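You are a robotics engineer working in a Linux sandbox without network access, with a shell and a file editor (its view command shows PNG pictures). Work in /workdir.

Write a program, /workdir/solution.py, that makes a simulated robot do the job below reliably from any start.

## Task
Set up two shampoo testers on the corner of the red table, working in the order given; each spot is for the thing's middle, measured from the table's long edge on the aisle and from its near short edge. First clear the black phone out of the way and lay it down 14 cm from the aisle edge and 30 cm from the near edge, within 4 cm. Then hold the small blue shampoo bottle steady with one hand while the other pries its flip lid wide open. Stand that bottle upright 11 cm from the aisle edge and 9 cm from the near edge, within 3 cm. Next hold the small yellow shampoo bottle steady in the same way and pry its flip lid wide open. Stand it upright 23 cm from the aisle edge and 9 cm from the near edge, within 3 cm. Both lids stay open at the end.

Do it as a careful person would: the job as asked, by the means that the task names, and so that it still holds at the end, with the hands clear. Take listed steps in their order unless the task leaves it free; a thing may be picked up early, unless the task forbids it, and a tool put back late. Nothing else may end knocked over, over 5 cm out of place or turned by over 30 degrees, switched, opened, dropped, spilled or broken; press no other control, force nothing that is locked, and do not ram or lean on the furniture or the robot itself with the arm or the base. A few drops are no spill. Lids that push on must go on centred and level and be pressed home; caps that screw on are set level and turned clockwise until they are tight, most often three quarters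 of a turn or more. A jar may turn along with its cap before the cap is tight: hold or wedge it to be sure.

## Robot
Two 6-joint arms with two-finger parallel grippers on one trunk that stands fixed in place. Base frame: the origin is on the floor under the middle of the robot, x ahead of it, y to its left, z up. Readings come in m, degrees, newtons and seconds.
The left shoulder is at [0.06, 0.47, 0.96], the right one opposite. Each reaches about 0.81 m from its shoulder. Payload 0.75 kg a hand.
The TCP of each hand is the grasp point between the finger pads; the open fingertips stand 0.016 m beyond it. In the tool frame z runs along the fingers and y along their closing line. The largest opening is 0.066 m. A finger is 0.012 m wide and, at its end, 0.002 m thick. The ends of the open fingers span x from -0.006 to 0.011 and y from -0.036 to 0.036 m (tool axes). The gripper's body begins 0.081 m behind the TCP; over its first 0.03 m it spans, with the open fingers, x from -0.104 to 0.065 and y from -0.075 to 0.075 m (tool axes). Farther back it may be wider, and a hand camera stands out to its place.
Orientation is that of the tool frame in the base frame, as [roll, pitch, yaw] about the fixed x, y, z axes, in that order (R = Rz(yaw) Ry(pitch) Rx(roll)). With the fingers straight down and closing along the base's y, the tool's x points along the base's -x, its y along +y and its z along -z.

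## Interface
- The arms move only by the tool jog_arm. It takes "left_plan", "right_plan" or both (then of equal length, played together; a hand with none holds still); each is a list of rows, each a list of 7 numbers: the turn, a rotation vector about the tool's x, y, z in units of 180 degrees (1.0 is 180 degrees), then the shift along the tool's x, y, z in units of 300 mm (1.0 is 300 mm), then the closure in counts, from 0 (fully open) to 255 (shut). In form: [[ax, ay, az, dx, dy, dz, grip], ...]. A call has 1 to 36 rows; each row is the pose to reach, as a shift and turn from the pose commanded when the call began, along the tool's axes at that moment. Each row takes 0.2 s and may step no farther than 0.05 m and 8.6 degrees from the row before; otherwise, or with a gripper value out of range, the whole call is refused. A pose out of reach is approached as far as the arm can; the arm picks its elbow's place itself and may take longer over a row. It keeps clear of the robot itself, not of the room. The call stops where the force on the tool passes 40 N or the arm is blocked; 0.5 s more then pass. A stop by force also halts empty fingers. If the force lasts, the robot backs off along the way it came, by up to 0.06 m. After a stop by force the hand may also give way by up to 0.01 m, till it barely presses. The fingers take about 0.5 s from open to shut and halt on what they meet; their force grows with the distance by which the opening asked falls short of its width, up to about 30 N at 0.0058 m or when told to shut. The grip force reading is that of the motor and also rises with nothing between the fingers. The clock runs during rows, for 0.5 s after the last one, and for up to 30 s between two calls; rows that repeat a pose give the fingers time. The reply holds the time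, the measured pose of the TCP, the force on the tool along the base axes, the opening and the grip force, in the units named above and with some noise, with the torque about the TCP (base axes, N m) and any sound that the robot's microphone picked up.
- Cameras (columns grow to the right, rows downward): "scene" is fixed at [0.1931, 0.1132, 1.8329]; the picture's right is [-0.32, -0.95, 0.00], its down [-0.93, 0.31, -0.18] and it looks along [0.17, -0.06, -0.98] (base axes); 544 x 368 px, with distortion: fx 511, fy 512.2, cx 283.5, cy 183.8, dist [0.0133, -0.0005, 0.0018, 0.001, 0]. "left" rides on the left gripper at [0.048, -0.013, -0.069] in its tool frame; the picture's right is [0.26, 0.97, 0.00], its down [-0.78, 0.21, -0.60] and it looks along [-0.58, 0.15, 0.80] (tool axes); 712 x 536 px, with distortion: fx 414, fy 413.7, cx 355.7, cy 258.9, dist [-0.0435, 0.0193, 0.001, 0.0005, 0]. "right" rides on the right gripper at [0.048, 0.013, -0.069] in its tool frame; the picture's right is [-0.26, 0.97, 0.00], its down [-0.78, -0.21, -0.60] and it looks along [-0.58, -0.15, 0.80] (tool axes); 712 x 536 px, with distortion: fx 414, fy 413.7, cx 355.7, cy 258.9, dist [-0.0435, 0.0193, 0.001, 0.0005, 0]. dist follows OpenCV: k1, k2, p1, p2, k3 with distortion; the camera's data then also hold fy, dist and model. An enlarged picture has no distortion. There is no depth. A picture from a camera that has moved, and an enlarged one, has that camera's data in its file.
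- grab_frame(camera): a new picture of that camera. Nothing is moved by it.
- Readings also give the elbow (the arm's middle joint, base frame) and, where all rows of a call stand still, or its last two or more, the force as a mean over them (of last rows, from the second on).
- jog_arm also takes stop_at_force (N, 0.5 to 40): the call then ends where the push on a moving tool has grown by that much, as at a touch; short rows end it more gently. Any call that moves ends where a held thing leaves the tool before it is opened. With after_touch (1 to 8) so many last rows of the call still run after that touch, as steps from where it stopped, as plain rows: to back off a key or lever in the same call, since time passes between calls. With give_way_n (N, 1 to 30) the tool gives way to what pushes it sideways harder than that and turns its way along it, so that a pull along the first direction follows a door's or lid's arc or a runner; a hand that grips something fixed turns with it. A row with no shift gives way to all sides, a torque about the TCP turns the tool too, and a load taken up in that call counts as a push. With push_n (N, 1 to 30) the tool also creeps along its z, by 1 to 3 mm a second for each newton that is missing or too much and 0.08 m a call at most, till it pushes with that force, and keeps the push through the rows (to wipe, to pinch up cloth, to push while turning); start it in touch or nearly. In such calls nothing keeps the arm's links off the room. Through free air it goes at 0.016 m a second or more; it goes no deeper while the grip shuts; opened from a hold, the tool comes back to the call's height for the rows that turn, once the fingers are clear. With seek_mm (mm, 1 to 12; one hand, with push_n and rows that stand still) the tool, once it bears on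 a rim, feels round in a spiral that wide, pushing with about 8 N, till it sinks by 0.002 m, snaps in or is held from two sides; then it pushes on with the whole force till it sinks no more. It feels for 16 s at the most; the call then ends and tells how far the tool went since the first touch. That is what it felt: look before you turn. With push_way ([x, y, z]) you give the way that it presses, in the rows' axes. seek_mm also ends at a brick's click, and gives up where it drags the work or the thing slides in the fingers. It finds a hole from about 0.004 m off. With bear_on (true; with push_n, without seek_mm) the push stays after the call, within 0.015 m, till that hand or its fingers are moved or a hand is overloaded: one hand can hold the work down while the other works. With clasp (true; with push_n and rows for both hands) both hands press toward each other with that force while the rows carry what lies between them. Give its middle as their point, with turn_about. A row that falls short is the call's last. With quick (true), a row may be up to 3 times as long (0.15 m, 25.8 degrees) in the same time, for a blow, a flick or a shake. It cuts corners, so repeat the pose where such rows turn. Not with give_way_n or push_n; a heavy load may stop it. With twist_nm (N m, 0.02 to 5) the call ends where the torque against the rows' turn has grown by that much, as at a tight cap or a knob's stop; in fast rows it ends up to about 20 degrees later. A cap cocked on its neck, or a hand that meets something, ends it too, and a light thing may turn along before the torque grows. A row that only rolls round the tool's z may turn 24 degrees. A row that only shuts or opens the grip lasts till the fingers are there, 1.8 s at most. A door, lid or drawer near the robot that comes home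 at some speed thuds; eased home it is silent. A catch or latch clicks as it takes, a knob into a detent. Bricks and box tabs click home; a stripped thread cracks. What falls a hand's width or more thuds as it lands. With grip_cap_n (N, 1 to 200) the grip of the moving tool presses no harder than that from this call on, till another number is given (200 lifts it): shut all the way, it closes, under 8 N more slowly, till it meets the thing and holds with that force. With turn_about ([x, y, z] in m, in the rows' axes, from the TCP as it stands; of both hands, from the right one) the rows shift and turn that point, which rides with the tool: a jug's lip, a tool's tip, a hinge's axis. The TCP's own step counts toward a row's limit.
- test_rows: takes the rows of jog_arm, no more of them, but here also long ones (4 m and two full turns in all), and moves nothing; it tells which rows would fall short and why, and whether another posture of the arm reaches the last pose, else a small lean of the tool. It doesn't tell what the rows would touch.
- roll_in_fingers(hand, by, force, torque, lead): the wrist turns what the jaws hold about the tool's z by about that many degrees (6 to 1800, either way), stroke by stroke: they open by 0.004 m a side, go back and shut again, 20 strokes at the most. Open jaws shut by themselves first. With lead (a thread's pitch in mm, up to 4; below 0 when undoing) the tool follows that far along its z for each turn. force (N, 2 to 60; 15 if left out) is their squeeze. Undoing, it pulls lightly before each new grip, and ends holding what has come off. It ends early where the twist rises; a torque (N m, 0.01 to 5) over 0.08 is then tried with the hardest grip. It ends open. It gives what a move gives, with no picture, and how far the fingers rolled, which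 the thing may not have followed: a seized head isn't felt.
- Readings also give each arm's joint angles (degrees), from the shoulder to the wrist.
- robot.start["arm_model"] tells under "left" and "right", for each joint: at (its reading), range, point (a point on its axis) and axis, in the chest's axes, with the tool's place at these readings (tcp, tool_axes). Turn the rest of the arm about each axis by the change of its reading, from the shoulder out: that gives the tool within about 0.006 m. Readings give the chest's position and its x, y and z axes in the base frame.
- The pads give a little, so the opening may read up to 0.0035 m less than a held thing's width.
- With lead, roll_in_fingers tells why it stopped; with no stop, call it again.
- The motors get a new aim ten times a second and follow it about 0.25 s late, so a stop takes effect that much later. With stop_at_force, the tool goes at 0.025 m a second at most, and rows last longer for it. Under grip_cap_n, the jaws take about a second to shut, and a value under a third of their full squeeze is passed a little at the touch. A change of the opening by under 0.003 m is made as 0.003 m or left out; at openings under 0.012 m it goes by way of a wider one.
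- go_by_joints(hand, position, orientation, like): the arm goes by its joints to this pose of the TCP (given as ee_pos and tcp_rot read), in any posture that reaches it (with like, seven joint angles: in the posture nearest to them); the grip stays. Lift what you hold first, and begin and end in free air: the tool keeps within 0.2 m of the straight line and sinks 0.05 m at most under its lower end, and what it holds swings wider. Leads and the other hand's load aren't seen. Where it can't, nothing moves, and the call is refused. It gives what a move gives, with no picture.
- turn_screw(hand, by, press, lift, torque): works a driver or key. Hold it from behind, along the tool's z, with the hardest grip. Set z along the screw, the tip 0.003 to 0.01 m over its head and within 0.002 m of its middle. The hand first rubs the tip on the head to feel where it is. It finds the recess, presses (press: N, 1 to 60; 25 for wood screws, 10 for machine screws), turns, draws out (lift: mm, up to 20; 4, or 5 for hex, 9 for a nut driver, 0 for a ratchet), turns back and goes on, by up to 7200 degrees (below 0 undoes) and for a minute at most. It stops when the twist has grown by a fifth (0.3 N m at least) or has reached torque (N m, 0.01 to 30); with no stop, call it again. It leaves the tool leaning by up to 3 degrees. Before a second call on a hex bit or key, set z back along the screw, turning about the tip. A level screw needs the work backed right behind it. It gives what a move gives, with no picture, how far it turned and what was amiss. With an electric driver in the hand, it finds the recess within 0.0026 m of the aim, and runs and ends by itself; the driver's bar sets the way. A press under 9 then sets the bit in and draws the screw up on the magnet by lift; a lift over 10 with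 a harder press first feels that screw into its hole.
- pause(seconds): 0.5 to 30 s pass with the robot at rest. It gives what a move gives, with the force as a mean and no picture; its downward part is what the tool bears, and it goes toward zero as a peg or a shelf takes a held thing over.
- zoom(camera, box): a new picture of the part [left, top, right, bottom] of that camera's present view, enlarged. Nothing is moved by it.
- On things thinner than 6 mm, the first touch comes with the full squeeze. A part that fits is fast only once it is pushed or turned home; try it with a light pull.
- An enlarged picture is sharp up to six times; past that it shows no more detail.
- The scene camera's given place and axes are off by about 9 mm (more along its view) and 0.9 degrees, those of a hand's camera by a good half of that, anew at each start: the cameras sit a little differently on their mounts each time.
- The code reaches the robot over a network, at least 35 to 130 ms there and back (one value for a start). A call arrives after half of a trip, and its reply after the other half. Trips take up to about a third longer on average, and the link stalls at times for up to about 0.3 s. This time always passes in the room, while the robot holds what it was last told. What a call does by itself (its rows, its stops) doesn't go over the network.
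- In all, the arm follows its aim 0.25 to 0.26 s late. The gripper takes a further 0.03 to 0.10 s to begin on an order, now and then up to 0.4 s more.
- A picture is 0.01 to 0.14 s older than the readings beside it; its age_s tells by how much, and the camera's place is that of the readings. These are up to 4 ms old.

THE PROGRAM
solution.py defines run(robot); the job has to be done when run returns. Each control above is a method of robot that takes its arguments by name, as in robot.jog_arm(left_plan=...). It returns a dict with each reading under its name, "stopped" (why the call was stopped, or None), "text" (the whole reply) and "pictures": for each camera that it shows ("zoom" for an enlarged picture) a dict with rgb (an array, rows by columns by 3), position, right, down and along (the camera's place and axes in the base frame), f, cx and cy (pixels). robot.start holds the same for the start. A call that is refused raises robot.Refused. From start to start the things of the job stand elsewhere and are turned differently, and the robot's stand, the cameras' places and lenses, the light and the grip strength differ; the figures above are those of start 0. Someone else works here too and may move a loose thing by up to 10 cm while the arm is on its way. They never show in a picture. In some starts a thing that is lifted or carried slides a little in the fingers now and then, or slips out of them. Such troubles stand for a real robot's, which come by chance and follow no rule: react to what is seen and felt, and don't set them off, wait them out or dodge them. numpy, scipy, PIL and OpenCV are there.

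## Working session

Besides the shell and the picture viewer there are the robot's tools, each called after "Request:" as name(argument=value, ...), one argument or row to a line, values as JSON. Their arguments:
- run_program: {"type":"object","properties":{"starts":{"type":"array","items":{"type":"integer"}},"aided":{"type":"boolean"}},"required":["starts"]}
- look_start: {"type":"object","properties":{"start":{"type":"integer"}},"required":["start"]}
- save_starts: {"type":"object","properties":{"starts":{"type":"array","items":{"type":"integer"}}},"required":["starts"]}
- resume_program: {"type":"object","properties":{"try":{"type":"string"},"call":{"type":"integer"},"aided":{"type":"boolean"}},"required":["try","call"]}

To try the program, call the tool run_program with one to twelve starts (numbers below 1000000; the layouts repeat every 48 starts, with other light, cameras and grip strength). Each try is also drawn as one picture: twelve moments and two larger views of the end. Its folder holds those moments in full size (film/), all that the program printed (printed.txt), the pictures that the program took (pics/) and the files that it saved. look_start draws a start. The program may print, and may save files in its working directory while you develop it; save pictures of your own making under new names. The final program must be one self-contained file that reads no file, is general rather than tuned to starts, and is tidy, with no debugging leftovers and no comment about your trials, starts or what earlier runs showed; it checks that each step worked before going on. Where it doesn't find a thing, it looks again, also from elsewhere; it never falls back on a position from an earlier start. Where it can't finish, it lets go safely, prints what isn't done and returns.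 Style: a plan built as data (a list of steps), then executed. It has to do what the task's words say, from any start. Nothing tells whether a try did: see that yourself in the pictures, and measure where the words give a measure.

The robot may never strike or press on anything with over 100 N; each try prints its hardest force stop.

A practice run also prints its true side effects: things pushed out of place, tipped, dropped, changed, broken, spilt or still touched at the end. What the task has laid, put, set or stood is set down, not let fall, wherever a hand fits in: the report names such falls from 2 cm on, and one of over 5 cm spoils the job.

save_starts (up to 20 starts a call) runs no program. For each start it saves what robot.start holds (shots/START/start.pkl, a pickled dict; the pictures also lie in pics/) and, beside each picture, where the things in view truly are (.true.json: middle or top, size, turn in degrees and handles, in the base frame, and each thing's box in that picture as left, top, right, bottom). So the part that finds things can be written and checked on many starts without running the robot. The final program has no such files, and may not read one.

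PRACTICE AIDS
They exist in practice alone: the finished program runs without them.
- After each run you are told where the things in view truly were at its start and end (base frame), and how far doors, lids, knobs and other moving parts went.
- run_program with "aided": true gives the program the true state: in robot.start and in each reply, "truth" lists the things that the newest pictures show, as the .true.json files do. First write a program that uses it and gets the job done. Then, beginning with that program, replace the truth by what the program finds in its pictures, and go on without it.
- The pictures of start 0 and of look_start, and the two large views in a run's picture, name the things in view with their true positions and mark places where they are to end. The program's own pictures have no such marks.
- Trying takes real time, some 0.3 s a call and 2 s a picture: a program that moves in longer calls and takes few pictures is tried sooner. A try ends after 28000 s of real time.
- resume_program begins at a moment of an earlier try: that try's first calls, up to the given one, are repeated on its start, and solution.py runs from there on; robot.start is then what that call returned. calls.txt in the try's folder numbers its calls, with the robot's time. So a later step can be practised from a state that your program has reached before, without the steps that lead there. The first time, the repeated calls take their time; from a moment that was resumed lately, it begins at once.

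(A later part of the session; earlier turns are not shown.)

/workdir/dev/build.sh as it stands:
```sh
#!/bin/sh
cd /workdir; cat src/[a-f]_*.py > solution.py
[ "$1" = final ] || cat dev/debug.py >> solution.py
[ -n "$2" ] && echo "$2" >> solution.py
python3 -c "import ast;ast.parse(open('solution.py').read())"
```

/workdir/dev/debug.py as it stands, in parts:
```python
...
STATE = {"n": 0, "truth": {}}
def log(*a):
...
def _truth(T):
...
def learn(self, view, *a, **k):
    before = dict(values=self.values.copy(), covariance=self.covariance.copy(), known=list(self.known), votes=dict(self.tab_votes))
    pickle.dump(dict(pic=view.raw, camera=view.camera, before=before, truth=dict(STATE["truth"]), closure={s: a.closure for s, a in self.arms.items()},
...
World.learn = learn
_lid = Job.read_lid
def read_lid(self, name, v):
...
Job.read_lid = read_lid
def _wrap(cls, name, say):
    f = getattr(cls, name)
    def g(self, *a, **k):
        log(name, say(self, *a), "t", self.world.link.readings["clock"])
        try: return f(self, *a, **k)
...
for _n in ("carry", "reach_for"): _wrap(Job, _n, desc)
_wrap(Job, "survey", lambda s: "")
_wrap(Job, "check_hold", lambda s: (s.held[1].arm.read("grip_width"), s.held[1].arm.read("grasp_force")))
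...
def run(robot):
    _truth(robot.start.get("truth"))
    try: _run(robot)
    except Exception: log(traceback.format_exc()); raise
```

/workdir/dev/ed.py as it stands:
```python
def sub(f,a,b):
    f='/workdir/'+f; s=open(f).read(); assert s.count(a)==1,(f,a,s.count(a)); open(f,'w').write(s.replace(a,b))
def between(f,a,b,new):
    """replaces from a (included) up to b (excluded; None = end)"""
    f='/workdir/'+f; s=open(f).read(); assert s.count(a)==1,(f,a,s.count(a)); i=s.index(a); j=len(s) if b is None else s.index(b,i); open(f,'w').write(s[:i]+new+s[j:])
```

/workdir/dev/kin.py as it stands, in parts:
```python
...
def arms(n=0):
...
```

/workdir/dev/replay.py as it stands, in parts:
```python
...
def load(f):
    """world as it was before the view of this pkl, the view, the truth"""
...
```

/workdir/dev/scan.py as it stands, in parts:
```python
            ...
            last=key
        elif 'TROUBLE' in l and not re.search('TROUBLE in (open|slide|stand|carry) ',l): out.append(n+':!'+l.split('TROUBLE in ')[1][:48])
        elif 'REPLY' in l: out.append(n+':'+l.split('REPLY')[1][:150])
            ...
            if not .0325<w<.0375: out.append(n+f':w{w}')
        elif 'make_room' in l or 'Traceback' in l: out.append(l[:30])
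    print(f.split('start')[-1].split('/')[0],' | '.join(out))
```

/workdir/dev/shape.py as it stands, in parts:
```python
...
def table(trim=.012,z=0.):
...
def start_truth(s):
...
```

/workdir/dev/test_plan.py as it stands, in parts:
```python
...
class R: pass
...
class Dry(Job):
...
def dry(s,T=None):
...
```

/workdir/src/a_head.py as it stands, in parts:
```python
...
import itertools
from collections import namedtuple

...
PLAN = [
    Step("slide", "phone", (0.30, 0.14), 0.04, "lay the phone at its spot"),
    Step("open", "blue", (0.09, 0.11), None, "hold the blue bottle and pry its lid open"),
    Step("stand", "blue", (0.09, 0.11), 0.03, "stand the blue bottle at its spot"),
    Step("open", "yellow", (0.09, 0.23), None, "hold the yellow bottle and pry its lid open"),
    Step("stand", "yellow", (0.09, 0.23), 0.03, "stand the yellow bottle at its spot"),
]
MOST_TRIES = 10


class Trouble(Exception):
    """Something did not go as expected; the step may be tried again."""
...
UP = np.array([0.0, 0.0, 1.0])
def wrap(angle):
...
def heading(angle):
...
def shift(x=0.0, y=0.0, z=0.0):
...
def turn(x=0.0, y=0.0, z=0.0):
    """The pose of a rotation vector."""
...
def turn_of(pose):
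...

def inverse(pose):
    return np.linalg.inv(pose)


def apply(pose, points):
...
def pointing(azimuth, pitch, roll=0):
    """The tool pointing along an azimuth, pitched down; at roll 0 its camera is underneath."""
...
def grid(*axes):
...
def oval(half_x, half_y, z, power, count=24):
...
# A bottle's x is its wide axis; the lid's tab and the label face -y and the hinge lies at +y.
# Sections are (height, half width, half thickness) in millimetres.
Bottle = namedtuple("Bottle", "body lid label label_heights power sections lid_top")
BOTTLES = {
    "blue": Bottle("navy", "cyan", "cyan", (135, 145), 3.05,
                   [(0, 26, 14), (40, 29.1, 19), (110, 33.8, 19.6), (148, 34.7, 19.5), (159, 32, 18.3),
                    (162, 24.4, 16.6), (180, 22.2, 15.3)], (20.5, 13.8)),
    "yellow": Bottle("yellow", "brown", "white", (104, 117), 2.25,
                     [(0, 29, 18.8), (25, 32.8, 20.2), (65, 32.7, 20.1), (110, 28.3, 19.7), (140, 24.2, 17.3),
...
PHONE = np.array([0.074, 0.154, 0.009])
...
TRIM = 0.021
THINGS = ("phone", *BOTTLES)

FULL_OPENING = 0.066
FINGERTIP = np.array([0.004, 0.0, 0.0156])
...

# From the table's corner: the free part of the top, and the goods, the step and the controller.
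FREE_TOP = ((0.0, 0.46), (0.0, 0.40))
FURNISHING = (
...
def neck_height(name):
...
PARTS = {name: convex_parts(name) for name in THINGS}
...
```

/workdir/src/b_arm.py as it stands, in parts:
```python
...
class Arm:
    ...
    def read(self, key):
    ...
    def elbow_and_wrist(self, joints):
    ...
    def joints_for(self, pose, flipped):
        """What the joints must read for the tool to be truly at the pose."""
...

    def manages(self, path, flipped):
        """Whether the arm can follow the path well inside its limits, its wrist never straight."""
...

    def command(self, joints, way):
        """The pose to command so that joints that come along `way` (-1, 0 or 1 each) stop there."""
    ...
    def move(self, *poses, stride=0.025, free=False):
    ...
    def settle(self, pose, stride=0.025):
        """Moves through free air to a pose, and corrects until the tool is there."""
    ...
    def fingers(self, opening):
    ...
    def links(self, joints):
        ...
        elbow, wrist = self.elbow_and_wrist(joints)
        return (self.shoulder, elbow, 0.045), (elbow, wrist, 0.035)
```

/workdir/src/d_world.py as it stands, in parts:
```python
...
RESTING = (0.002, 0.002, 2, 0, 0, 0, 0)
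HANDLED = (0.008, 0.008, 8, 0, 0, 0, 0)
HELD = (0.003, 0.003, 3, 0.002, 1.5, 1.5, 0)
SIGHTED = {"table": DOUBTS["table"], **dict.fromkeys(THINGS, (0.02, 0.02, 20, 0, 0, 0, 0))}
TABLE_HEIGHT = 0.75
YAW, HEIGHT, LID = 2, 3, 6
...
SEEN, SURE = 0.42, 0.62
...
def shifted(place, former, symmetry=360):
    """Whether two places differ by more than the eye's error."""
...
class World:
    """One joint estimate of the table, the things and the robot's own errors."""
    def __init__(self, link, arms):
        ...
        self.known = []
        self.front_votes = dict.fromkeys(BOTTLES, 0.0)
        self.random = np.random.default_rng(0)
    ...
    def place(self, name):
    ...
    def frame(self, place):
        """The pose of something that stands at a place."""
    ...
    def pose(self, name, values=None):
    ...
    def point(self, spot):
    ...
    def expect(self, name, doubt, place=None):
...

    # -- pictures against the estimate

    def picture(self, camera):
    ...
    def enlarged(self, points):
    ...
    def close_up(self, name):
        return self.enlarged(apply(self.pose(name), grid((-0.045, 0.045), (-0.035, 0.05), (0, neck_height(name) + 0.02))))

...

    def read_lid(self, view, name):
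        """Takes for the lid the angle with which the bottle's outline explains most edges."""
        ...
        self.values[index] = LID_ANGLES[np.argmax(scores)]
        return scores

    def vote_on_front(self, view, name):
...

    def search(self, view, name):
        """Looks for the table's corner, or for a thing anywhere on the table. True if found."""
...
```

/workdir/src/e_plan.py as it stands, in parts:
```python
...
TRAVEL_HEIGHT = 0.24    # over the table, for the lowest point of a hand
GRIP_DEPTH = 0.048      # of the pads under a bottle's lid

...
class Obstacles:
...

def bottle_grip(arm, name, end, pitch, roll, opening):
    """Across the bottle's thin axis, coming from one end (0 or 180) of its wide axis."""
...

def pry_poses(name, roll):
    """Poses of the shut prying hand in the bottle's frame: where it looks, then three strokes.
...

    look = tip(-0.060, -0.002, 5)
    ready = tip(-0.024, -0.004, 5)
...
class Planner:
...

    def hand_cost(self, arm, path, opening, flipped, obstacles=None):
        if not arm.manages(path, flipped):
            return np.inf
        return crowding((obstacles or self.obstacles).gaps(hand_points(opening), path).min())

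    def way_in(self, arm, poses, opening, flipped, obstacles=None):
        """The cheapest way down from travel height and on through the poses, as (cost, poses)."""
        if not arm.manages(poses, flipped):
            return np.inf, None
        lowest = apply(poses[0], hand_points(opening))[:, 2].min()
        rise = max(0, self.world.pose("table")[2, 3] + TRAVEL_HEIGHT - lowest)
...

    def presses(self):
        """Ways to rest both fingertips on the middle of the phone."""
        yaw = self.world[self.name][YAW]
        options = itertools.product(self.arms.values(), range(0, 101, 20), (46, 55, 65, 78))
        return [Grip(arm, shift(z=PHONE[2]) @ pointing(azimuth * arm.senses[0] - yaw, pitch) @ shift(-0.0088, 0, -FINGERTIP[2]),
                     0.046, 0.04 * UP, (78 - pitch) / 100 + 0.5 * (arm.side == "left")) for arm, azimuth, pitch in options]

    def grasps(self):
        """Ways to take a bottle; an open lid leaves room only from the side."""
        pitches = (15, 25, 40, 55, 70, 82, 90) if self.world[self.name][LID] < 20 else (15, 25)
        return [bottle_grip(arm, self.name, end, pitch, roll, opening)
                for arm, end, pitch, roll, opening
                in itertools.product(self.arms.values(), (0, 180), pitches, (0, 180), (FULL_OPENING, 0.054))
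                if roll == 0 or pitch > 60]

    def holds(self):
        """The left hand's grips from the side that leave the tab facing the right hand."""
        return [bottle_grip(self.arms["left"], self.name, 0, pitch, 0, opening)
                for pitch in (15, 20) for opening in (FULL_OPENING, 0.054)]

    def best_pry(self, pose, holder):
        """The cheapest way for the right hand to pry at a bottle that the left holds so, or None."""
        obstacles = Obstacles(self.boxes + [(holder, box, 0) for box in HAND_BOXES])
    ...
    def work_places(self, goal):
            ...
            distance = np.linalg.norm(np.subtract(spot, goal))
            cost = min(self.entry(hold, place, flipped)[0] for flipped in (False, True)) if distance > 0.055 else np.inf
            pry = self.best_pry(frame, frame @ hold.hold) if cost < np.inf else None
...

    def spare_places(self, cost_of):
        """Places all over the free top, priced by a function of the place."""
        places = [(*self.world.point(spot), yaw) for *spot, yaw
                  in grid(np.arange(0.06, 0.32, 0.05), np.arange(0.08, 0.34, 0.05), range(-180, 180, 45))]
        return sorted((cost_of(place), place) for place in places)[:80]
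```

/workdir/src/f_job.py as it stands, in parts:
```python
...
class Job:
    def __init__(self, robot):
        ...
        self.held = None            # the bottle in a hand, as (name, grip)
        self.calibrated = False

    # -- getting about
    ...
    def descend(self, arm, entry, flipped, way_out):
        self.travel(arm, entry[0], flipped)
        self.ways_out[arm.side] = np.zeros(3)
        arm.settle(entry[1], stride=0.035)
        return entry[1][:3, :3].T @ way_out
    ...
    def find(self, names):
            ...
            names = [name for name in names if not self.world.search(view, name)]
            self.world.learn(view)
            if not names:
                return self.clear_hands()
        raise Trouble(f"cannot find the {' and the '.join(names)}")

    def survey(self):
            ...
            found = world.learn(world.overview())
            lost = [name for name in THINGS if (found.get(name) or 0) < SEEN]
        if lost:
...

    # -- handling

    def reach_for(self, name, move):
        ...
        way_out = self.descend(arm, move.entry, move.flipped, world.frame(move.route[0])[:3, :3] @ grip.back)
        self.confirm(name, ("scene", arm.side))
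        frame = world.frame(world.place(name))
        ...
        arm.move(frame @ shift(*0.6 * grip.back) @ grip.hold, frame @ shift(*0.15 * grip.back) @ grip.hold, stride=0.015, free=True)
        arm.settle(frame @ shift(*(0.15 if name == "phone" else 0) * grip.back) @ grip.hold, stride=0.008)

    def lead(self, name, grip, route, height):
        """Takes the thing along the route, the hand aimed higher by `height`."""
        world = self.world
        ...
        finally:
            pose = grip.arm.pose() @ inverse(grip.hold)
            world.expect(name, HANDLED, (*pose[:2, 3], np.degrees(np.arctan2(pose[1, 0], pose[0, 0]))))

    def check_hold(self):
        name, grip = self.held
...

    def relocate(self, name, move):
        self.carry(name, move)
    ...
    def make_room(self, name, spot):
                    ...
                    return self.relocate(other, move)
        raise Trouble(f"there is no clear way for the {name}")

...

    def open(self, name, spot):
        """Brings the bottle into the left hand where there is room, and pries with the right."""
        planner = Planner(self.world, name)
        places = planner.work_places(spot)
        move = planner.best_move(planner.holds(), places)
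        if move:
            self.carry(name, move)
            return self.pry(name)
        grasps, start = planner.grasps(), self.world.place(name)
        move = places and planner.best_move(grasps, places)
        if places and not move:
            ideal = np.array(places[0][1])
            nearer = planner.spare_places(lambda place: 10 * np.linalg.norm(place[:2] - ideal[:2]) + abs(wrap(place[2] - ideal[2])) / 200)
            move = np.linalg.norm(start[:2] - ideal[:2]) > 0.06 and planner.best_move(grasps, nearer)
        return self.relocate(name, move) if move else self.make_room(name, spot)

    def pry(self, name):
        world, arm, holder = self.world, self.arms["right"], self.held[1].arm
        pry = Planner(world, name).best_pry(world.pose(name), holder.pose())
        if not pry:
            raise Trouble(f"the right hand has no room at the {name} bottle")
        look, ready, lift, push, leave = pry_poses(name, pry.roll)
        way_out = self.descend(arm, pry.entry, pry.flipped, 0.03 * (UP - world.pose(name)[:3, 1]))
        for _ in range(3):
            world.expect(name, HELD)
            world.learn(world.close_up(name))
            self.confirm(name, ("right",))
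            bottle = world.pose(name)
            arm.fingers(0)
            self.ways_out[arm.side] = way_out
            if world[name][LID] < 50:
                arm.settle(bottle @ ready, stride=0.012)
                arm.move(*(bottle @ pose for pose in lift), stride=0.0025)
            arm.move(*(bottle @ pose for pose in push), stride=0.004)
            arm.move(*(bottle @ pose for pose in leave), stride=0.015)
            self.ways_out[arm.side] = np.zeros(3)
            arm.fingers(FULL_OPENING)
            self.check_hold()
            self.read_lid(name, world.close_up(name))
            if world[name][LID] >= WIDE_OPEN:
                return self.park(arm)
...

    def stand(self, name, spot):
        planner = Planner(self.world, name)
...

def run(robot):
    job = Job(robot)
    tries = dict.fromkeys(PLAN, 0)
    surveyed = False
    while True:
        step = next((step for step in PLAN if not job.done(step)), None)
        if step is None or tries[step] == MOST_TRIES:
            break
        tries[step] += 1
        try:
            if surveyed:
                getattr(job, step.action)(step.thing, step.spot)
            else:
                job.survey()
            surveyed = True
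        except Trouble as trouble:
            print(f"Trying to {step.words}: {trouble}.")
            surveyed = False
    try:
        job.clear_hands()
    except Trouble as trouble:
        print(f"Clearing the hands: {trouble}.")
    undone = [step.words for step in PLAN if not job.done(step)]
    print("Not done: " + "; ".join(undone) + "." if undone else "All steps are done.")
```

```bash
cd /workdir && python3 - <<'E'
import sys; sys.path.insert(0,'dev')
from ed import *
# ---- head
sub('src/a_head.py','''# Sections are (height, half width, half thickness) in millimetres.
Bottle = namedtuple("Bottle", "body lid label label_heights power sections lid_top")''','''# In millimetres: the heights of the label and of the collar, which is narrow enough to be
# gripped across the wide axis, and the sections as (height, half width, half thickness).
Bottle = namedtuple("Bottle", "body lid label label_heights collar power sections lid_top")''')
sub('src/a_head.py','"cyan", (135, 145), 3.05,','"cyan", (135, 145), 175, 3.05,')
sub('src/a_head.py','"white", (104, 117), 2.25,','"white", (104, 117), 146, 2.25,')
sub('src/a_head.py','MOST_TRIES = 10\n','MOST_TRIES = 10     # for each step\n')
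# ---- arm
between('src/b_arm.py',"    def manages","    def command",'''    def joint_path(self, path, flipped):
        """The joints along the path; None unless they stay well inside their limits, the wrist bent."""
        joints = np.array([self.joints_for(pose, flipped) for pose in path])
        inside = (joints > self.limits[:, 0] + 6).all() and (joints < self.limits[:, 1] - 6).all()
        smooth = (abs(np.diff(joints, axis=0)) < 60).all()
        bent = joints[:, 2].min() > self.crook + 13 and abs(joints[:, 4]).min() > 15
        return joints if inside and smooth and bent else None

    def manages(self, path, flipped):
        return self.joint_path(path, flipped) is not None

''')
sub('src/b_arm.py',"(elbow, wrist, 0.035)","(elbow, wrist, FOREARM_RADIUS)")
sub('src/a_head.py',"\n# From the table's corner","FOREARM_RADIUS = 0.035\n\n# From the table's corner")
# ---- world
sub('src/d_world.py',"        return scores\n","")
sub('src/d_world.py',"""        return self.enlarged(apply(self.pose(name), grid((-0.045, 0.045), (-0.035, 0.05), (0, neck_height(name) + 0.02))))""",
"""        box = ((-0.06, 0.06), (-0.1, 0.1), (0,)) if name == "phone" else ((-0.045, 0.045), (-0.035, 0.05), (0, 0.2))
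        return self.enlarged(apply(self.pose(name), grid(*box)))""")
between('src/d_world.py',"    def search(self",None,'''    def adopt(self, name, sighting):
        x, y, yaw = sighting.place
        if name in BOTTLES and self[name][LID] == 0:
            self.front_votes[name] = min(self.front_votes[name], 0.02)
            yaw = wrap(yaw + 180 * (abs(wrap(yaw - self[name][YAW])) > 90))
        self.expect(name, SIGHTED[name], (x, y, yaw))

    def search(self, view, name):
        """Looks for the table's corner, or for a thing anywhere on the table. True if found."""
        sighting = self.sighting(view, name)
        self.known = [known for known in self.known if known != name]
        if sighting:
            self.known.append(name)
            self.adopt(name, sighting)
        return bool(sighting)

    def has_moved(self, view, name, share):
        """Whether a thing with this share of its outline found is gone, or shows better elsewhere."""
        if share is None or share >= SURE:
            return False
        sighting = self.sighting(view, name)
        if sighting and sighting.share > share + 0.1 and shifted(sighting.place, self.place(name), 180):
            self.adopt(name, sighting)
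            return True
        return share < SEEN / 2
''')
sub('src/d_world.py',"HELD = (0.003, 0.003, 3, 0.002, 1.5, 1.5, 0)\n","HELD = (0.003, 0.003, 3, 0.002, 1.5, 1.5, 0)\nCARRIED = (0.005, 0.005, 5, 0.003, 4, 4, 0)\n")
# ---- planner
between('src/e_plan.py',"def bottle_grip","def pry_poses",'''def bottle_grip(arm, name, azimuth, pitch, roll, opening):
    """Round the body when coming along the bottle's wide axis, else round the collar."""
    collar = azimuth % 180 != 0
    height = BOTTLES[name].collar / 1000 if collar else neck_height(name) - GRIP_DEPTH
    hold = shift(z=height) @ pointing(azimuth, pitch, roll)
    cost = 0.3 * (opening < FULL_OPENING) + 0.2 * (roll != 0) + 0.8 * collar
    return Grip(arm, hold, opening, -0.09 * hold[:3, 2], cost)


''')
sub('src/e_plan.py',"look = tip(-0.060, -0.002, 5)","look = tip(-0.060, 0.0, 5) @ shift(x=0.035)")
between('src/e_plan.py',"    def hand_cost","    def way_in",'''    def hand_cost(self, arm, path, opening, flipped, obstacles=None):
        """The cost of the closest that the hand or the forearm comes to anything on the path."""
        obstacles, joints = obstacles or self.obstacles, arm.joint_path(path, flipped)
        if joints is None:
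            return np.inf
        forearm = np.concatenate([np.linspace(*arm.elbow_and_wrist(angles), 12) for angles in joints])
        return crowding(min(obstacles.gaps(hand_points(opening), path).min(),
                            obstacles.gaps(forearm, [np.eye(4)])[0] - FOREARM_RADIUS))

''')
between('src/e_plan.py',"    def presses","    def holds",'''    def presses(self):
        """Ways to rest both fingertips on the phone, at its middle or a little short of it."""
        grips, yaw = [], self.world[self.name][YAW]
        for arm, azimuth, pitch, short in itertools.product(self.arms.values(), range(0, 101, 20), (46, 55, 65, 78), (0, 0.015)):
            azimuth = azimuth * arm.senses[0] - yaw
            hold = shift(*PHONE[2] * UP - short * heading(azimuth)) @ pointing(azimuth, pitch) @ shift(-0.0088, 0, -FINGERTIP[2])
            reach = abs(heading(azimuth + 90)[0]) * 0.024 + abs(heading(azimuth)[0]) * short
            if reach < PHONE[0] / 2 - 0.011:
                grips.append(Grip(arm, hold, 0.046, 0.04 * UP, (78 - pitch) / 100 + 40 * short + 0.5 * (arm.side == "left")))
        return grips

    def grasps(self):
        """Ways to take a bottle; an open lid leaves room only along the wide axis, from the side."""
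        if self.world[self.name][LID]:
            ways = grid((0, 180), (15, 25), (0,), (FULL_OPENING, 0.054))
        else:
            ways = np.r_[grid((0, 180), (15, 25, 40, 55, 70, 82, 90), (0,), (FULL_OPENING, 0.054)),
                         grid((0, 180), (70, 82, 90), (180,), (FULL_OPENING, 0.054)),
                         grid((90, 270), (15, 25, 40), (0,), (FULL_OPENING,))]
        return [bottle_grip(arm, self.name, *way) for arm in self.arms.values() for way in ways]

''')
between('src/e_plan.py',"    def spare_places",None,'''    def spare_places(self, cost_of):
        """Places all over the free top but off the thing's goal, priced by a function of the place."""
        goal = next(step.spot for step in PLAN if step.thing == self.name)
        places = [(*self.world.point(spot), yaw) for *spot, yaw
                  in grid(np.arange(0.06, 0.32, 0.05), np.arange(0.08, 0.34, 0.05), range(-180, 180, 45))
                  if np.linalg.norm(np.subtract(spot, goal)) > OFF_GOAL]
        return sorted((cost_of(place), place) for place in places)[:80]
''')
sub('src/e_plan.py',"if distance > 0.055 else np.inf","if distance > OFF_GOAL else np.inf")
sub('src/e_plan.py',"GRIP_DEPTH = 0.048 ","OFF_GOAL = 0.055        # a bottle is opened, or put by, at least this far from its spot\nGRIP_DEPTH = 0.048 ")
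# ---- job
sub('src/f_job.py','''        self.travel(arm, entry[0], flipped)
''','''        self.travel(arm, entry[0], flipped)
        self.check_table()
''')
sub('src/f_job.py',"if (found.get(name) or 0) < SEEN]","if (found.get(name) or 0) < SURE]")
sub('src/f_job.py','''            world.learn(view)
            self.read_lid(name, view)
''','''            world.read_lid(view, name)
            world.learn(view)
''')
between('src/f_job.py',"    def read_lid","    # -- handling",'''    def check_table(self):
        """Raises Trouble if the scene camera shows that something has been moved."""
        view = self.world.overview()
        found = self.world.learn(view)
        for name in THINGS:
            if self.world.has_moved(view, name, found[name]):
                raise Trouble(f"the {CALLED[name]} has been moved")
        return found

    def confirm(self, name, arm):
        """Looks closely at a thing that the hand is about to touch; raises Trouble unless it is there."""
        world, before = self.world, self.world.place(name)
        from_above = max(self.check_table()[name] or 0, world.learn(world.close_up(name))[name] or 0)
        view = world.picture(arm.side)
        from_hand = world.learn(view)[name] or 0
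        moved = from_above < SURE and world.has_moved(view, name, max(from_above, from_hand))
        if moved or max(from_above, from_hand) < SEEN or shifted(world.place(name), before):
            raise Trouble(f"the {CALLED[name]} is not as it was")

''')
sub('src/f_job.py','self.confirm(name, ("scene", arm.side))','self.confirm(name, arm)')
sub('src/f_job.py','''stride=0.008)

    def lead''','''stride=0.008)
        self.check_table()

    def lead''')
between('src/f_job.py',"    def check_hold","    def relocate",'''    def has_hold(self):
        return 0.027 < self.held[1].arm.read("grip_width") < 0.054

    def check_hold(self):
        if not self.has_hold():
            raise Trouble(f"the {CALLED[self.held[0]]} is not between the fingers")

    def check_hang(self):
        """Looks how the carried bottle hangs, and allows for it if it has slid in the fingers."""
        (name, grip), world = self.held, self.world
        thought = grip.arm.pose() @ inverse(grip.hold)
        world.expect(name, CARRIED)
        world.assume(name, thought)
        shares = [world.learn(view)[name] or 0 for view in (world.close_up(name), world.picture(grip.arm.side))]
        slide = inverse(thought) @ world.pose(name)
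        if max(shares) >= SEEN and (np.linalg.norm(slide[:2, 3]) > 0.008 or np.linalg.norm(turn_of(slide)[:2]) > 4):
            self.held = name, grip._replace(hold=inverse(world.pose(name)) @ grip.arm.pose())

    def carry(self, name, move):
        """Takes the bottle, unless it is held, and stands it at the route's end; keeps hold."""
        grip, arm, world = move.grip, move.grip.arm, self.world
        if not self.held:
            self.reach_for(name, move)
            self.held = name, grip
            arm.fingers(0)
        self.check_hold()
        self.lead(name, grip, move.route, LIFT)
        self.check_hold()
        self.check_hang()
        arm.move(shift(z=-0.002) @ world.frame(move.route[-1]) @ self.held[1].hold, stride=0.004)
        world.expect(name, HELD, wrap(move.route[-1]))

    def let_go(self):
        """Lowers the held bottle onto the table, opens the fingers and withdraws."""
        (name, grip), world = self.held, self.world
        arm = grip.arm
        above = (arm.pose() @ inverse(grip.hold))[2, 3] - world.pose("table")[2, 3]
        if above > 0.002 and self.has_hold():
            arm.move(shift(z=-above - 0.002) @ arm.pose(), stride=0.004)
        arm.fingers(min(arm.read("grip_width") + 0.01, grip.opening))
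        arm.fingers(grip.opening)
        self.held = None
        world.expect(name, HANDLED, world.place(name))
        self.withdraw(arm)

''')
sub('src/f_job.py','''            pose = grip.arm.pose() @ inverse(grip.hold)
            world.expect(name, HANDLED, (*pose[:2, 3], np.degrees(np.arctan2(pose[1, 0], pose[0, 0]))))
''','''            world.expect(name, HANDLED, place_of(grip.arm.pose() @ inverse(grip.hold)))
''')
sub('src/a_head.py','''def inverse(pose)''','''def place_of(pose):
    return pose[0, 3], pose[1, 3], np.degrees(np.arctan2(pose[1, 0], pose[0, 0]))


def inverse(pose)''')
sub('src/a_head.py','''THINGS = ("phone", *BOTTLES)
''','''THINGS = ("phone", *BOTTLES)
CALLED = {"table": "table's corner", "phone": "phone", "blue": "blue bottle", "yellow": "yellow bottle"}
''')
sub('src/d_world.py','''    # -- pictures against''','''    def assume(self, name, pose):
        """Takes a thing to be in this pose, which may be lifted or leaning."""
        x, y, yaw = place_of(pose)
        lean = turn_of(pose @ turn(z=-yaw))[:2]
        self.values[self.index[name][:LID]] = x, y, yaw, pose[2, 3] - self.pose("table")[2, 3], *lean

    # -- pictures against''')
sub('src/f_job.py','''f"cannot find the {' and the '.join(names)}"''','''"cannot find the " + " and the ".join(CALLED[name] for name in names)''')
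sub('src/f_job.py','f"there is no clear way for the {name}"','f"there is no clear way for the {CALLED[name]}"')
between('src/f_job.py',"    def open(","    def stand(",'''    def open(self, name, spot):
        """Brings the bottle into the left hand where there is room, and pries with the right."""
        planner, start = Planner(self.world, name), self.world.place(name)
        places = planner.work_places(spot)
        if not places:
            return self.make_room(name, spot)
        least, ideal = places[0]
        direct = planner.best_move(planner.holds(), places)
        fetch = None if direct and direct.cost < 2 else planner.best_move(planner.grasps(), places)
        if direct and (not fetch or direct.cost < fetch.cost + least + 1):
            self.carry(name, direct)
            return self.pry(name)
        if not fetch and np.linalg.norm(start[:2] - ideal[:2]) > 0.06:
            fetch = planner.best_move(planner.grasps(), planner.spare_places(
                lambda place: 10 * np.linalg.norm(np.subtract(place, ideal)[:2]) + abs(wrap(place[2] - ideal[2])) / 200))
        return self.relocate(name, fetch) if fetch else self.make_room(name, spot)

    def pry(self, name):
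        world, arm, holder = self.world, self.arms["right"], self.held[1].arm
        pry = Planner(world, name).best_pry(world.pose(name), holder.pose())
        if not pry:
            raise Trouble(f"the right hand has no room at the {CALLED[name]}")
        look, ready, lift, push, leave = pry_poses(name, pry.roll)
        planned = world.place(name)
        way_out = self.descend(arm, pry.entry, pry.flipped, 0.03 * (UP - world.pose(name)[:3, 1]))
        for deeper in (0, 0.0015, 0.003):
            self.confirm(name, arm)
            if shifted(world.place(name), planned):
                raise Trouble(f"the {CALLED[name]} has shifted in the fingers")
            bottle = world.pose(name)
            arm.fingers(0)
            self.ways_out[arm.side] = way_out
            if world[name][LID] < 50:
                arm.settle(bottle @ ready, stride=0.012)
                arm.move(*(bottle @ shift(y=deeper) @ pose for pose in lift), stride=0.0025)
            arm.move(*(bottle @ shift(y=deeper, z=-deeper) @ pose for pose in push), stride=0.004)
            arm.move(*(bottle @ pose for pose in leave), stride=0.015)
            self.ways_out[arm.side] = np.zeros(3)
            arm.fingers(FULL_OPENING)
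            self.check_hold()
            world.expect(name, HELD)
            world.read_lid(world.close_up(name), name)
            if world[name][LID] >= WIDE_OPEN:
                return self.park(arm)
        raise Trouble(f"the lid of the {CALLED[name]} does not come open")

''')
between('src/f_job.py',"def run(robot)",None,'''def run(robot):
    job, tries = Job(robot), Counter()
    step, in_doubt = PLAN[0], True
    while tries[step] < MOST_TRIES:
        try:
            if in_doubt:
                job.survey()
                in_doubt = False
            undone = job.undone()
            if not undone:
                break
            step = undone[0]
            getattr(job, step.action)(step.thing, step.spot)
        except Trouble as trouble:
            print(f"While trying to {step.words}: {trouble}.")
            in_doubt = True
        tries[step] += 1
    try:
        job.clear_hands()
    except Trouble as trouble:
        print(f"While clearing the hands: {trouble}.")
    undone = "; ".join(step.words for step in job.undone())
    print(f"Not done: {undone}." if undone else "All steps are done.")
''')
sub('src/f_job.py','''

def run(robot)''','''
    def undone(self):
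        return [step for step in PLAN if not self.done(step)]


def run(robot)''')
sub('src/a_head.py',"from collections import namedtuple","from collections import Counter, namedtuple")
# ---- debug
between('dev/debug.py',"_lid = Job.read_lid","def _wrap",'''_lid = World.read_lid
def read_lid(self, v, name):
    _lid(self, v, name)
    true = STATE["truth"].get(name + " lid", {}).get("now", 0)
    if abs(self[name][LID] - true) > 10: cv2.imwrite(f"lid{v.n:03d}_{v.camera}.jpg", v.raw["rgb"][:, :, ::-1])
    if self[name][LID] or true > 1: log("  lid", name, self[name][LID], true)
World.read_lid = read_lid
_hang = Job.check_hang
def check_hang(self):
    name, g = self.held; thought = g.arm.pose() @ inverse(g.hold); _hang(self); s = inverse(thought) @ self.world.pose(name); t = STATE["truth"].get(name)
    log("  hang", s[:3, 3] * 1000, turn_of(s), "CORRECTED" if self.held[1] is not g else "", "h", round((thought[2, 3] - self.world.pose("table")[2, 3]) * 1000), "true", t and (round((t["centre"][2] - .75 - neck_height(name) / 2) * 1000), t["tilt"]))
Job.check_hang = check_hang
''')
s=open('dev/debug.py').read().replace('tab_votes','front_votes').replace('np.array([self.front_votes[n] for n in BOTTLES])','"%.2f %.2f" % tuple(self.front_votes[n] for n in BOTTLES)')
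s=s.replace('''    _truth(robot.start.get("truth"))
''','''    _truth(robot.start.get("truth")); pickle.dump(dict(robot.start), open("start.pkl", "wb"))
''').replace('''_wrap(Job, "survey"''','''for _n in ("confirm",): _wrap(Job, _n, lambda s, *a: a[0])
_wrap(Job, "check_table", lambda s: "")
_wrap(Job, "survey"''').replace('''        log(name, say(self, *a), "t", self.world.link.readings["clock"])''','''        if name not in ("confirm", "check_table"): log(name, say(self, *a), "t", self.world.link.readings["clock"])''')
open('dev/debug.py','w').write(s)
sub('dev/scan.py',"(open|slide|stand|carry)","(open|slide|stand|carry|reach_for|confirm)")
sub('dev/scan.py',"'make_room' in l or","'CORRECTED' in l or 'make_room' in l or")
sub('dev/scan.py',"l[:30])","l[:90])")
E
sed -i 's/(open|slide|stand|carry|reach_for|confirm)/(reach_for|confirm|carry|check_table|pry)/' dev/scan.py
cd dev; (OMP_NUM_THREADS=1 python3 test_plan.py "range(0,48,2)" > /tmp/p0 2>&1 &  OMP_NUM_THREADS=1 python3 test_plan.py "range(1,48,2)" > /tmp/p1 2>&1; wait); sort -n /tmp/p0 /tmp/p1 | sed -e 's/ o66//g; s/ o46//; s/ n0//g; s/ ->[-0-9,]*//g; s/PRY //g'
```

```text
0 16s | p:r p55 c1.0 | b:l p15 c0.8 -90 0.0 | b:l p15 c0.5 | y:l p40 c0.7 | y:l p15 c0.3 -90 0.0 | y:l p15 c0.4
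1 14s | p:r p55 c1.0 | b:l p15 c0.7 -90 0.0 | b:l p15 c0.5 | y:lF p40 c1.2 | y:lF p15 c0.3 -90 0.0 | y:lF p15 c0.5
2 26s | p:r p65 c0.8 | b:l p15 c1.5 | b:l p15 c0.4 -90 0.0 | b:l p15 c0.5 | y:lF p15 c2.1 | y:lF p15 c0.6 -90 0.0 | y:lF p15 c0.4
3 11s | p:r p55 c0.8 | b:l p70 c0.6 | b:lF p20 c0.4 -90 0.2 | b:lF p20 c0.4 | y:lF p15 c0.8 -90 0.0 | y:lF p15 c0.5
4 18s | p:r p65 c0.8 | b:l p15 c0.6 -90 0.0 | b:l p15 c0.5 | y:l p40 c0.6 | y:l p15 c0.3 -90 0.0 | y:l p15 c0.4
5 20s | p:r p55 c1.0 | b:l p15 c0.7 -90 0.0 | b:l p15 c1.3 | y:l p70 c0.8 | y:lF p20 c0.5 -90 0.2 | y:lF p20 c0.5
6 14s | b:lF p15 c0.6 | p:l p55 c2.7 | b:lF p15 c0.7 -90 0.0 | b:lF p15 c0.5 | y:l p90 c1.1 | y:lF p15 c0.3 -90 0.0 | y:lF p15 c0.5
7 15s | p:r p46 c1.0 | b:l p15 c0.6 -90 0.0 | b:l p15 c0.5 | y:l p82 c1.0 | y:l p15 c0.3 -90 0.0 | y:l p15 c0.4
8 20s | p:r p65 c0.9 | b:l p20 c1.2 -90 0.2 | b:l p20 c0.5 | y:l p55 c0.7 | y:l p15 c0.3 -90 0.0 | y:l p15 c0.4
9 18s | p:r p65 c0.9 | b:l p20 c0.6 -90 0.2 | b:l p20 c0.5 | y:l p70 c1.4 | y:l p20 c0.4 -90 0.2 | y:l p20 c0.4
10 14s | p:r p65 c0.8 | b:l p20 c0.7 -90 0.2 | b:l p20 c0.5 | y:lF p20 n1 c1.1 -90 0.2 | y:lF p20 c0.4
11 13s | p:r p55 c0.8 | b:l p15 c0.6 -90 0.0 | b:l p15 c0.4 | y:l p82 c1.1 | y:lF p15 c0.3 -90 0.0 | y:lF p15 c0.5
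12 23s | p:r p65 c0.6 | b:r p15 o54 c1.0 | b:lF p15 c0.5 -90 0.0 | b:lF p15 c0.5 | y:lF p20 c1.8 -90 0.2 | y:lF p20 c0.4
13 22s | p:r p65 c0.9 | b:l p15 c0.7 -90 0.0 | b:l p15 c0.4 | y:l p82 c1.0 | y:l p20 c0.4 -90 0.2 | y:l p20 c0.4
14 64s | y:l p40 o54 c2.8 | b:r p15 o54 c1.0 | y:l p70 c0.9 | p:l p55 c1.7 | b:r p40 c2.1 | b:l p70 c1.8 | b:l p70 c1.8 | b:l p70 c1.8 | b:l p70 c1.8 | b:l p70 c1.8 | b:l p70 c1.8 | b:l p70 c1.8 | b:l p70 c1.8 | b:l p70 c1.8 UNFINISHED
15 30s | p:r p65 n1 c1.0 | b:l p15 c1.5 | b:l p15 c0.4 -90 0.0 | b:l p15 c3.7 | y:l p90 c1.0 | y:lF p20 c0.5 -90 0.2 | y:lF p20 c0.5
16 19s | p:r p65 c0.7 | b:l p20 o54 c1.6 -90 0.2 | b:l p20 o54 c1.0 | y:l p40 c0.5 | y:l p15 c0.3 -90 0.0 | y:l p15 c0.4
17 16s | p:r p46 c1.0 | b:l p15 c0.7 -90 0.0 | b:l p15 c0.5 | y:l p90 c1.0 | y:l p15 c0.3 -90 0.0 | y:l p15 c0.4
18 13s | p:r p55 c0.8 | b:l p15 c0.6 -90 0.0 | b:l p15 c0.5 | y:l p40 c0.8 | y:lF p15 c0.3 -90 0.0 | y:lF p15 c0.5
19 20s | p:r p65 c0.9 | b:l p15 c0.7 -90 0.0 | b:l p15 c0.5 | y:l p40 c0.7 | y:l p15 c0.3 -90 0.0 | y:l p15 c0.4
20 14s | p:r p55 c1.1 | b:l p20 o54 c2.0 -90 0.2 | b:l p20 o54 c0.8 | y:l p90 c1.3 | y:lF p15 c0.3 -90 0.0 | y:lF p15 c0.5
21 9s | p:r p46 c3.1 | b:l p20 c0.6 -90 0.2 | b:l p20 c0.5 | y:lF p15 c1.1 -90 0.0 | y:lF p15 c0.5
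22 24s | p:r p65 c1.0 | b:l p15 c0.6 -90 0.0 | b:l p15 c0.5 | y:l p70 n1 c1.4 | y:l p20 c0.5 -90 0.2 | y:l p20 c0.4
23 29s | b:r p15 c1.3 | p:r p65 c1.0 | b:l p15 c0.8 -90 0.0 | b:l p15 c0.6 | y:l p70 c1.3 | y:l p15 c0.5 -90 0.0 | y:l p15 c0.5
24 10s | p:r p46 c1.1 | b:l p15 c0.7 -90 0.0 | b:l p15 c0.5 | y:lF p15 c0.8 -90 0.0 | y:lF p15 c0.4
25 18s | p:r p65 c0.9 | b:l p15 c0.8 -90 0.0 | b:l p15 c0.5 | y:l p40 c0.7 | y:l p20 c0.4 -90 0.2 | y:l p20 c0.4
26 17s | p:r p65 c0.6 | b:l p15 c0.7 -90 0.0 | b:l p15 c0.5 | y:l p82 c1.0 | y:l p15 c0.3 -90 0.0 | y:l p15 c0.4
27 18s | p:r p65 c0.8 | b:l p20 c0.6 -90 0.2 | b:l p20 c0.5 | y:l p55 c0.8 | y:l p15 c0.3 -90 0.0 | y:l p15 c0.4
28 12s | p:r p55 c1.0 | b:l p15 c0.6 -90 0.0 | b:l p15 n1 c1.8 | y:l p70 c0.9 | y:lF p15 c0.3 -90 0.0 | y:lF p15 c0.5
29 25s | p:r p65 c0.6 | b:l p82 c0.5 | b:lF p15 c0.4 -90 0.0 | b:lF p15 c0.4 | y:l p40 c0.4 | y:l p15 c0.3 -90 0.0 | y:l p15 c0.4
30 16s | p:r p65 c0.9 | b:l p15 c0.7 -90 0.0 | b:r p15 c0.5 | y:l p70 c0.7 | y:l p15 c0.3 -90 0.0 | y:l p15 c0.4
31 18s | p:r p65 c0.9 | b:l p20 c0.6 -90 0.2 | b:l p20 c0.5 | y:l p40 c0.6 | y:l p15 c0.3 -90 0.0 | y:l p15 c0.4
32 21s | p:r p65 c0.9 | b:l p25 c1.5 | b:lF p15 c0.4 -90 0.0 | b:lF p15 c0.4 | y:l p40 c0.5 | y:l p15 c0.3 -90 0.0 | y:l p15 c0.4
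33 17s | p:r p65 c0.7 | b:l p15 c0.8 -90 0.0 | b:l p15 n1 c1.7 | y:l p82 c0.9 | y:lF p20 c0.5 -90 0.2 | y:lF p20 c0.5
34 18s | p:r p65 c0.7 | b:lF p20 o54 c1.3 -90 0.2 | b:lF p20 o54 c0.9 | y:l p55 c0.9 | y:l p15 c0.3 -90 0.0 | y:l p15 c0.4
35 13s | p:r p55 c0.8 | b:r p15 o54 c1.4 | b:lF p15 c0.5 -90 0.0 | b:lF p15 c0.5 | y:lF p15 c1.0 -90 0.0 | y:lF p15 c0.5
36 17s | p:r p55 c1.1 | b:l p70 c0.5 | b:lF p15 c0.3 -90 0.0 | b:lF p15 c0.5 | y:l p40 c0.9 | y:lF p15 c0.3 -90 0.0 | y:lF p15 c0.5
37 16s | p:r p55 c0.8 | b:l p70 c0.5 | b:lF p15 c0.5 -90 0.0 | b:lF p15 c0.5 | y:l p82 c1.1 | y:lF p15 c0.3 -90 0.0 | y:lF p15 c0.5
38 11s | p:l p55 c2.9 | b:l p15 c0.7 -90 0.0 | b:l p15 c0.5 | y:l p90 c1.1 | y:lF p15 c0.3 -90 0.0 | y:lF p15 c0.5
39 16s | p:r p65 c0.8 | b:lF p15 c0.7 -90 0.0 | b:lF p15 c0.5 | y:l p40 c0.6 | y:l p15 c0.3 -90 0.0 | y:l p15 c0.4
40 15s | p:r p55 c0.9 | b:l p15 c0.7 -90 0.0 | b:l p15 c0.5 | y:l p82 c1.1 | y:l p15 c0.3 -90 0.0 | y:l p15 c0.4
41 19s | p:r p65 c0.7 | b:r p15 c0.6 | b:l p15 c0.4 -90 0.0 | b:l p15 c0.5 | y:lF p20 c0.8 -90 0.2 | y:lF p20 c0.4
42 16s | p:r p55 c1.1 | b:r p15 c0.7 | b:lF p15 c0.5 -90 0.0 | b:lF p15 c0.5 | y:l p82 c1.2 | y:lF p15 c0.3 -90 0.0 | y:lF p15 c0.5
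43 11s | p:r p65 c0.7 | b:lF p15 c0.6 -90 0.0 | b:lF p15 c0.5 | y:lF p15 c1.1 -90 0.0 | y:lF p15 c0.4
44 21s | p:r p65 c0.8 | b:l p15 c0.6 -90 0.0 | b:l p15 c0.5 | y:l p40 c0.7 | y:l p20 c0.4 -90 0.2 | y:l p20 c0.4
45 21s | p:r p65 c0.9 | b:l p15 c1.5 | b:l p15 c0.6 -90 0.0 | b:l p15 c0.4 | y:l p40 c0.7 | y:l p20 c0.4 -90 0.2 | y:l p20 c0.4
46 14s | p:r p55 c1.0 | b:l p15 c0.7 -90 0.0 | b:l p15 c0.5 | y:lF p15 c2.1 | y:lF p15 c0.6 -90 0.0 | y:lF p15 c0.4
47 15s | p:r p65 c0.9 | b:lF p15 c0.7 -90 0.0 | b:lF p15 c0.5 | y:l p82 c0.9 | y:l p15 c0.3 -90 0.0 | y:l p15 c0.4
```

```bash
cd /workdir/dev && cat > t_far.py <<'E'
from test_plan import *
for s in (14,):
    r=R(); r.start=pickle.load(open(f'/workdir/shots/{s}/start.pkl','rb')); J=Dry(r); W=J.world; T=start_truth(s)
    for n in('table',*THINGS): W.expect(n,RESTING,T[n]); W.known.append(n)
    P=Planner(W,'phone'); print(s,T); goal=(*W.point((.3,.14)),T['phone'][2])
    for g in P.presses():
        if g.arm.side=='left': continue
        pose=W.frame(goal)@g.hold; z=pose[:3,2]
        j=g.arm.joints_for(pose,False); j2=g.arm.joints_for(W.frame(goal)@shift(*g.back)@g.hold,False)
        if j[2]>g.arm.crook+3: print(f'az{np.degrees(np.arctan2(z[1],z[0])):.0f} p{np.degrees(np.arcsin(-z[2])):.0f}',g.cost,j.round(),j2.round(),'gap',P.obstacles.gaps(hand_points(.046),[pose]).round(3),P.entry(g,goal,False)[0],P.entry(g,T['phone'],False)[0])
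E
OMP_NUM_THREADS=1 python3 t_far.py; grep "^14 " /tmp/p0
```

```text
14 {'phone': array([  0.52,   0.12, -94.  ]), 'table': array([ 0.29, -0.11,  0.  ]), 'blue': array([  0.38,   0.18, -90.  ]), 'yellow': array([  0.52,   0.21, -90.  ])}
az20 p46 0.32 [ 49.  75.  26. -30.  43.  44.] [ 49.  71.  28. -28.  45.  42.] gap [0.09] inf inf
az40 p46 0.32 [44. 68. 40. -6. 28.  8.] [44. 64. 41. -6. 31.  8.] gap [0.12] inf inf
az60 p46 0.32 [ 39.  71.  34.  25.  35. -36.] [ 39.  67.  35.  23.  38. -34.] gap [0.12] inf inf
az60 p46 0.9199999999999999 [ 39.  66.  45.  30.  31. -42.] [ 39.  62.  46.  27.  34. -39.] gap [0.13] inf inf
az60 p55 0.83 [ 40.  76.  20.  15.  52. -26.] [ 40.  73.  20.  14.  55. -25.] gap [0.12] inf inf
14 64s | y:l p40 o54 n0 ->16,33,-90 c2.8 | b:r p15 o54 n0 ->6,23,-90 c1.0 | y:l p70 o66 n0 ->6,33,-45 c0.9 | p:l p55 o46 n0 ->30,14,-69 c1.7 | b:r p40 o66 n0 ->6,18,-45 c2.1 | b:l p70 o66 n0 ->6,18,-45 c1.8 | b:l p70 o66 n0 ->6,18,-45 c1.8 | b:l p70 o66 n0 ->6,18,-45 c1.8 | b:l p70 o66 n0 ->6,18,-45 c1.8 | b:l p70 o66 n0 ->6,18,-45 c1.8 | b:l p70 o66 n0 ->6,18,-45 c1.8 | b:l p70 o66 n0 ->6,18,-45 c1.8 | b:l p70 o66 n0 ->6,18,-45 c1.8 | b:l p70 o66 n0 ->6,18,-45 c1.8 UNFINISHED
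```

```bash
cd /workdir && python3 - <<'E'
import sys; sys.path.insert(0,'dev')
from ed import *
between('src/e_plan.py',"    def presses","    def grasps",'''    def presses(self):
        """Ways to rest both fingertips on the phone, at its middle or a little way along it."""
        yaw, tips = self.world[self.name][YAW], shift(-0.0088, 0, -FINGERTIP[2])
        options = itertools.product(self.arms.values(), range(0, 101, 20), (41, 48, 56, 65, 78), (0, -0.02, 0.02))
        return [Grip(arm, shift(0, along, PHONE[2]) @ pointing(azimuth * arm.senses[0] - yaw, pitch) @ tips, 0.046, 0.04 * UP,
                     (78 - pitch) / 100 + 30 * abs(along) + 0.5 * (arm.side == "left"))
                for arm, azimuth, pitch, along in options]

''')
sub('src/b_arm.py',"self.limits[:, 0] + 6).all() and (joints < self.limits[:, 1] - 6)","self.limits[:, 0] + 4).all() and (joints < self.limits[:, 1] - 4)")
sub('src/f_job.py','''        least, ideal = places[0]
        direct = planner.best_move(planner.holds(), places)
        fetch = None if direct and direct.cost < 2 else planner.best_move(planner.grasps(), places)
        if direct and (not fetch or direct.cost < fetch.cost + least + 1):
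            self.carry(name, direct)
            return self.pry(name)
''','''        direct, ideal = planner.best_move(planner.holds(), places), places[0][1]
        content = direct and (direct.cost < 2 or name in self.fetched)
        fetch = None if content else planner.best_move(planner.grasps(), places)
        if direct and (not fetch or direct.cost < fetch.cost + 1):
            self.carry(name, direct)
            return self.pry(name)
        self.fetched.add(name)
''')
sub('src/f_job.py','''        self.calibrated = False
''','''        self.fetched = set()        # bottles that were brought nearer with another grip
        self.calibrated = False
''')
E
cd dev; cat >> test_plan.py <<'E'
E
cat > t_rand.py <<'E'
from test_plan import *
from scipy.spatial import cKDTree
def foot(n,p):
    q=np.r_[PARTS[n][0][1],box_surface(((-.037,.037),(-.065,.065),(0,.001)),.01)] if n=='phone' else oval(.035,.02,0,2.6)
    return apply(shift(*p[:2])@turn(z=p[2]),q)[:,:2]
for seed in eval(sys.argv[1]):
    rng=np.random.default_rng(seed); s=seed%48; T=start_truth(s); n=THINGS[rng.integers(3)]; c=T['table'][:2]
    for k in range(200):
        p=T[n]+np.r_[rng.uniform(.04,.1)*heading(rng.uniform(0,360))[:2],rng.uniform(-20,20)]; F=foot(n,p)-c
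        if F.min()<.012 or F[:,1].max()>.375 or F[:,0].max()>.45 or ((F[:,0]>.285)&(F[:,1]>.315)).any(): continue
        if min(cKDTree(foot(m,T[m])-c).query(F)[0].min() for m in THINGS if m!=n)>.015: break
    T[n]=p; print(seed,n,((p[:2]-c)*100).round(),dry(s,T),flush=True)
E
(OMP_NUM_THREADS=1 python3 test_plan.py "[6,14]" > /tmp/p0 2>&1 &  OMP_NUM_THREADS=1 python3 test_plan.py "[21,38]" > /tmp/p1 2>&1; wait); sort -n /tmp/p0 /tmp/p1 | sed -e 's/ o66//g; s/ o46//; s/ n0//g; s/PRY //g'; cd ..; dev/build.sh dev "VERBOSE=True; MOST_TRIES=6"; cd dev; (OMP_NUM_THREADS=1 nohup python3 t_rand.py "range(100,196,2)" > /tmp/r0 2>&1 &);  (OMP_NUM_THREADS=1 nohup python3 t_rand.py "range(101,196,2)" > /tmp/r1 2>&1 &)
```

```text
6 12s | p:r p41 ->30,14,-35 c1.6 | b:l p15 ->10,18,-75 c0.6 -90 0.0 | b:l p15 ->9,11,-90 c0.5 | y:l p90 ->6,29,-60 c1.1 | y:lF p15 ->6,29,-60 c0.3 -90 0.0 | y:lF p15 ->9,23,-90 c0.5
14 43s | y:l p40 o54 ->16,33,-90 c2.8 | b:r p15 o54 ->6,23,-90 c1.0 | y:l p70 ->6,33,-45 c0.9 | p:l p56 n1 ->30,14,-94 c1.5 | b:r p25 ->6,18,-45 c2.1 | b:lF p15 ->6,18,-45 c6.2 -90 0.0 | b:lF p15 ->9,11,-40 c1.9 | y:lF p15 ->6,29,-60 c0.5 -90 0.0 | y:lF p15 ->9,23,-90 c0.5
21 10s | p:r p41 ->30,14,133 c1.8 | b:l p20 ->10,18,-75 c0.6 -90 0.2 | b:l p20 ->9,11,-100 c0.5 | y:lF p15 ->6,29,-60 c1.1 -90 0.0 | y:lF p15 ->9,23,-90 c0.5
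38 12s | p:r p41 ->30,14,130 c1.6 | b:l p15 ->6,18,-75 c0.7 -90 0.0 | b:l p15 ->9,11,-80 c0.5 | y:l p90 ->6,29,-60 c1.1 | y:lF p15 ->6,29,-60 c0.3 -90 0.0 | y:lF p15 ->9,23,-90 c0.5
```

```bash
cd /workdir && sed -i 's/(41, 48, 56, 65, 78), (0, -0.02, 0.02))/(41, 48, 56, 65, 78), (0, -0.02, 0.02, -0.042, 0.042))/; s/at its middle or a little way along it/at its middle or some way along it/' src/e_plan.py && dev/build.sh dev "VERBOSE=True; MOST_TRIES=6" && cd dev && OMP_NUM_THREADS=1 python3 test_plan.py "[14]" | sed -e 's/ o66//g; s/ o46//; s/ n0//g; s/PRY //g'
```

```text
14 75s | y:l p40 o54 ->16,33,-90 c2.8 | b:r p15 o54 ->6,23,-90 c1.0 | y:l p70 ->6,33,-45 c0.9 | p:l p56 n1 ->30,14,-94 c1.5 | b:r p25 ->6,18,-45 c2.1 | b:lF p15 ->6,18,-45 c6.2 -90 0.0 | b:lF p15 ->9,11,-40 c1.9 | y:lF p15 ->6,29,-60 c0.5 -90 0.0 | y:lF p15 ->9,23,-90 c0.5
```

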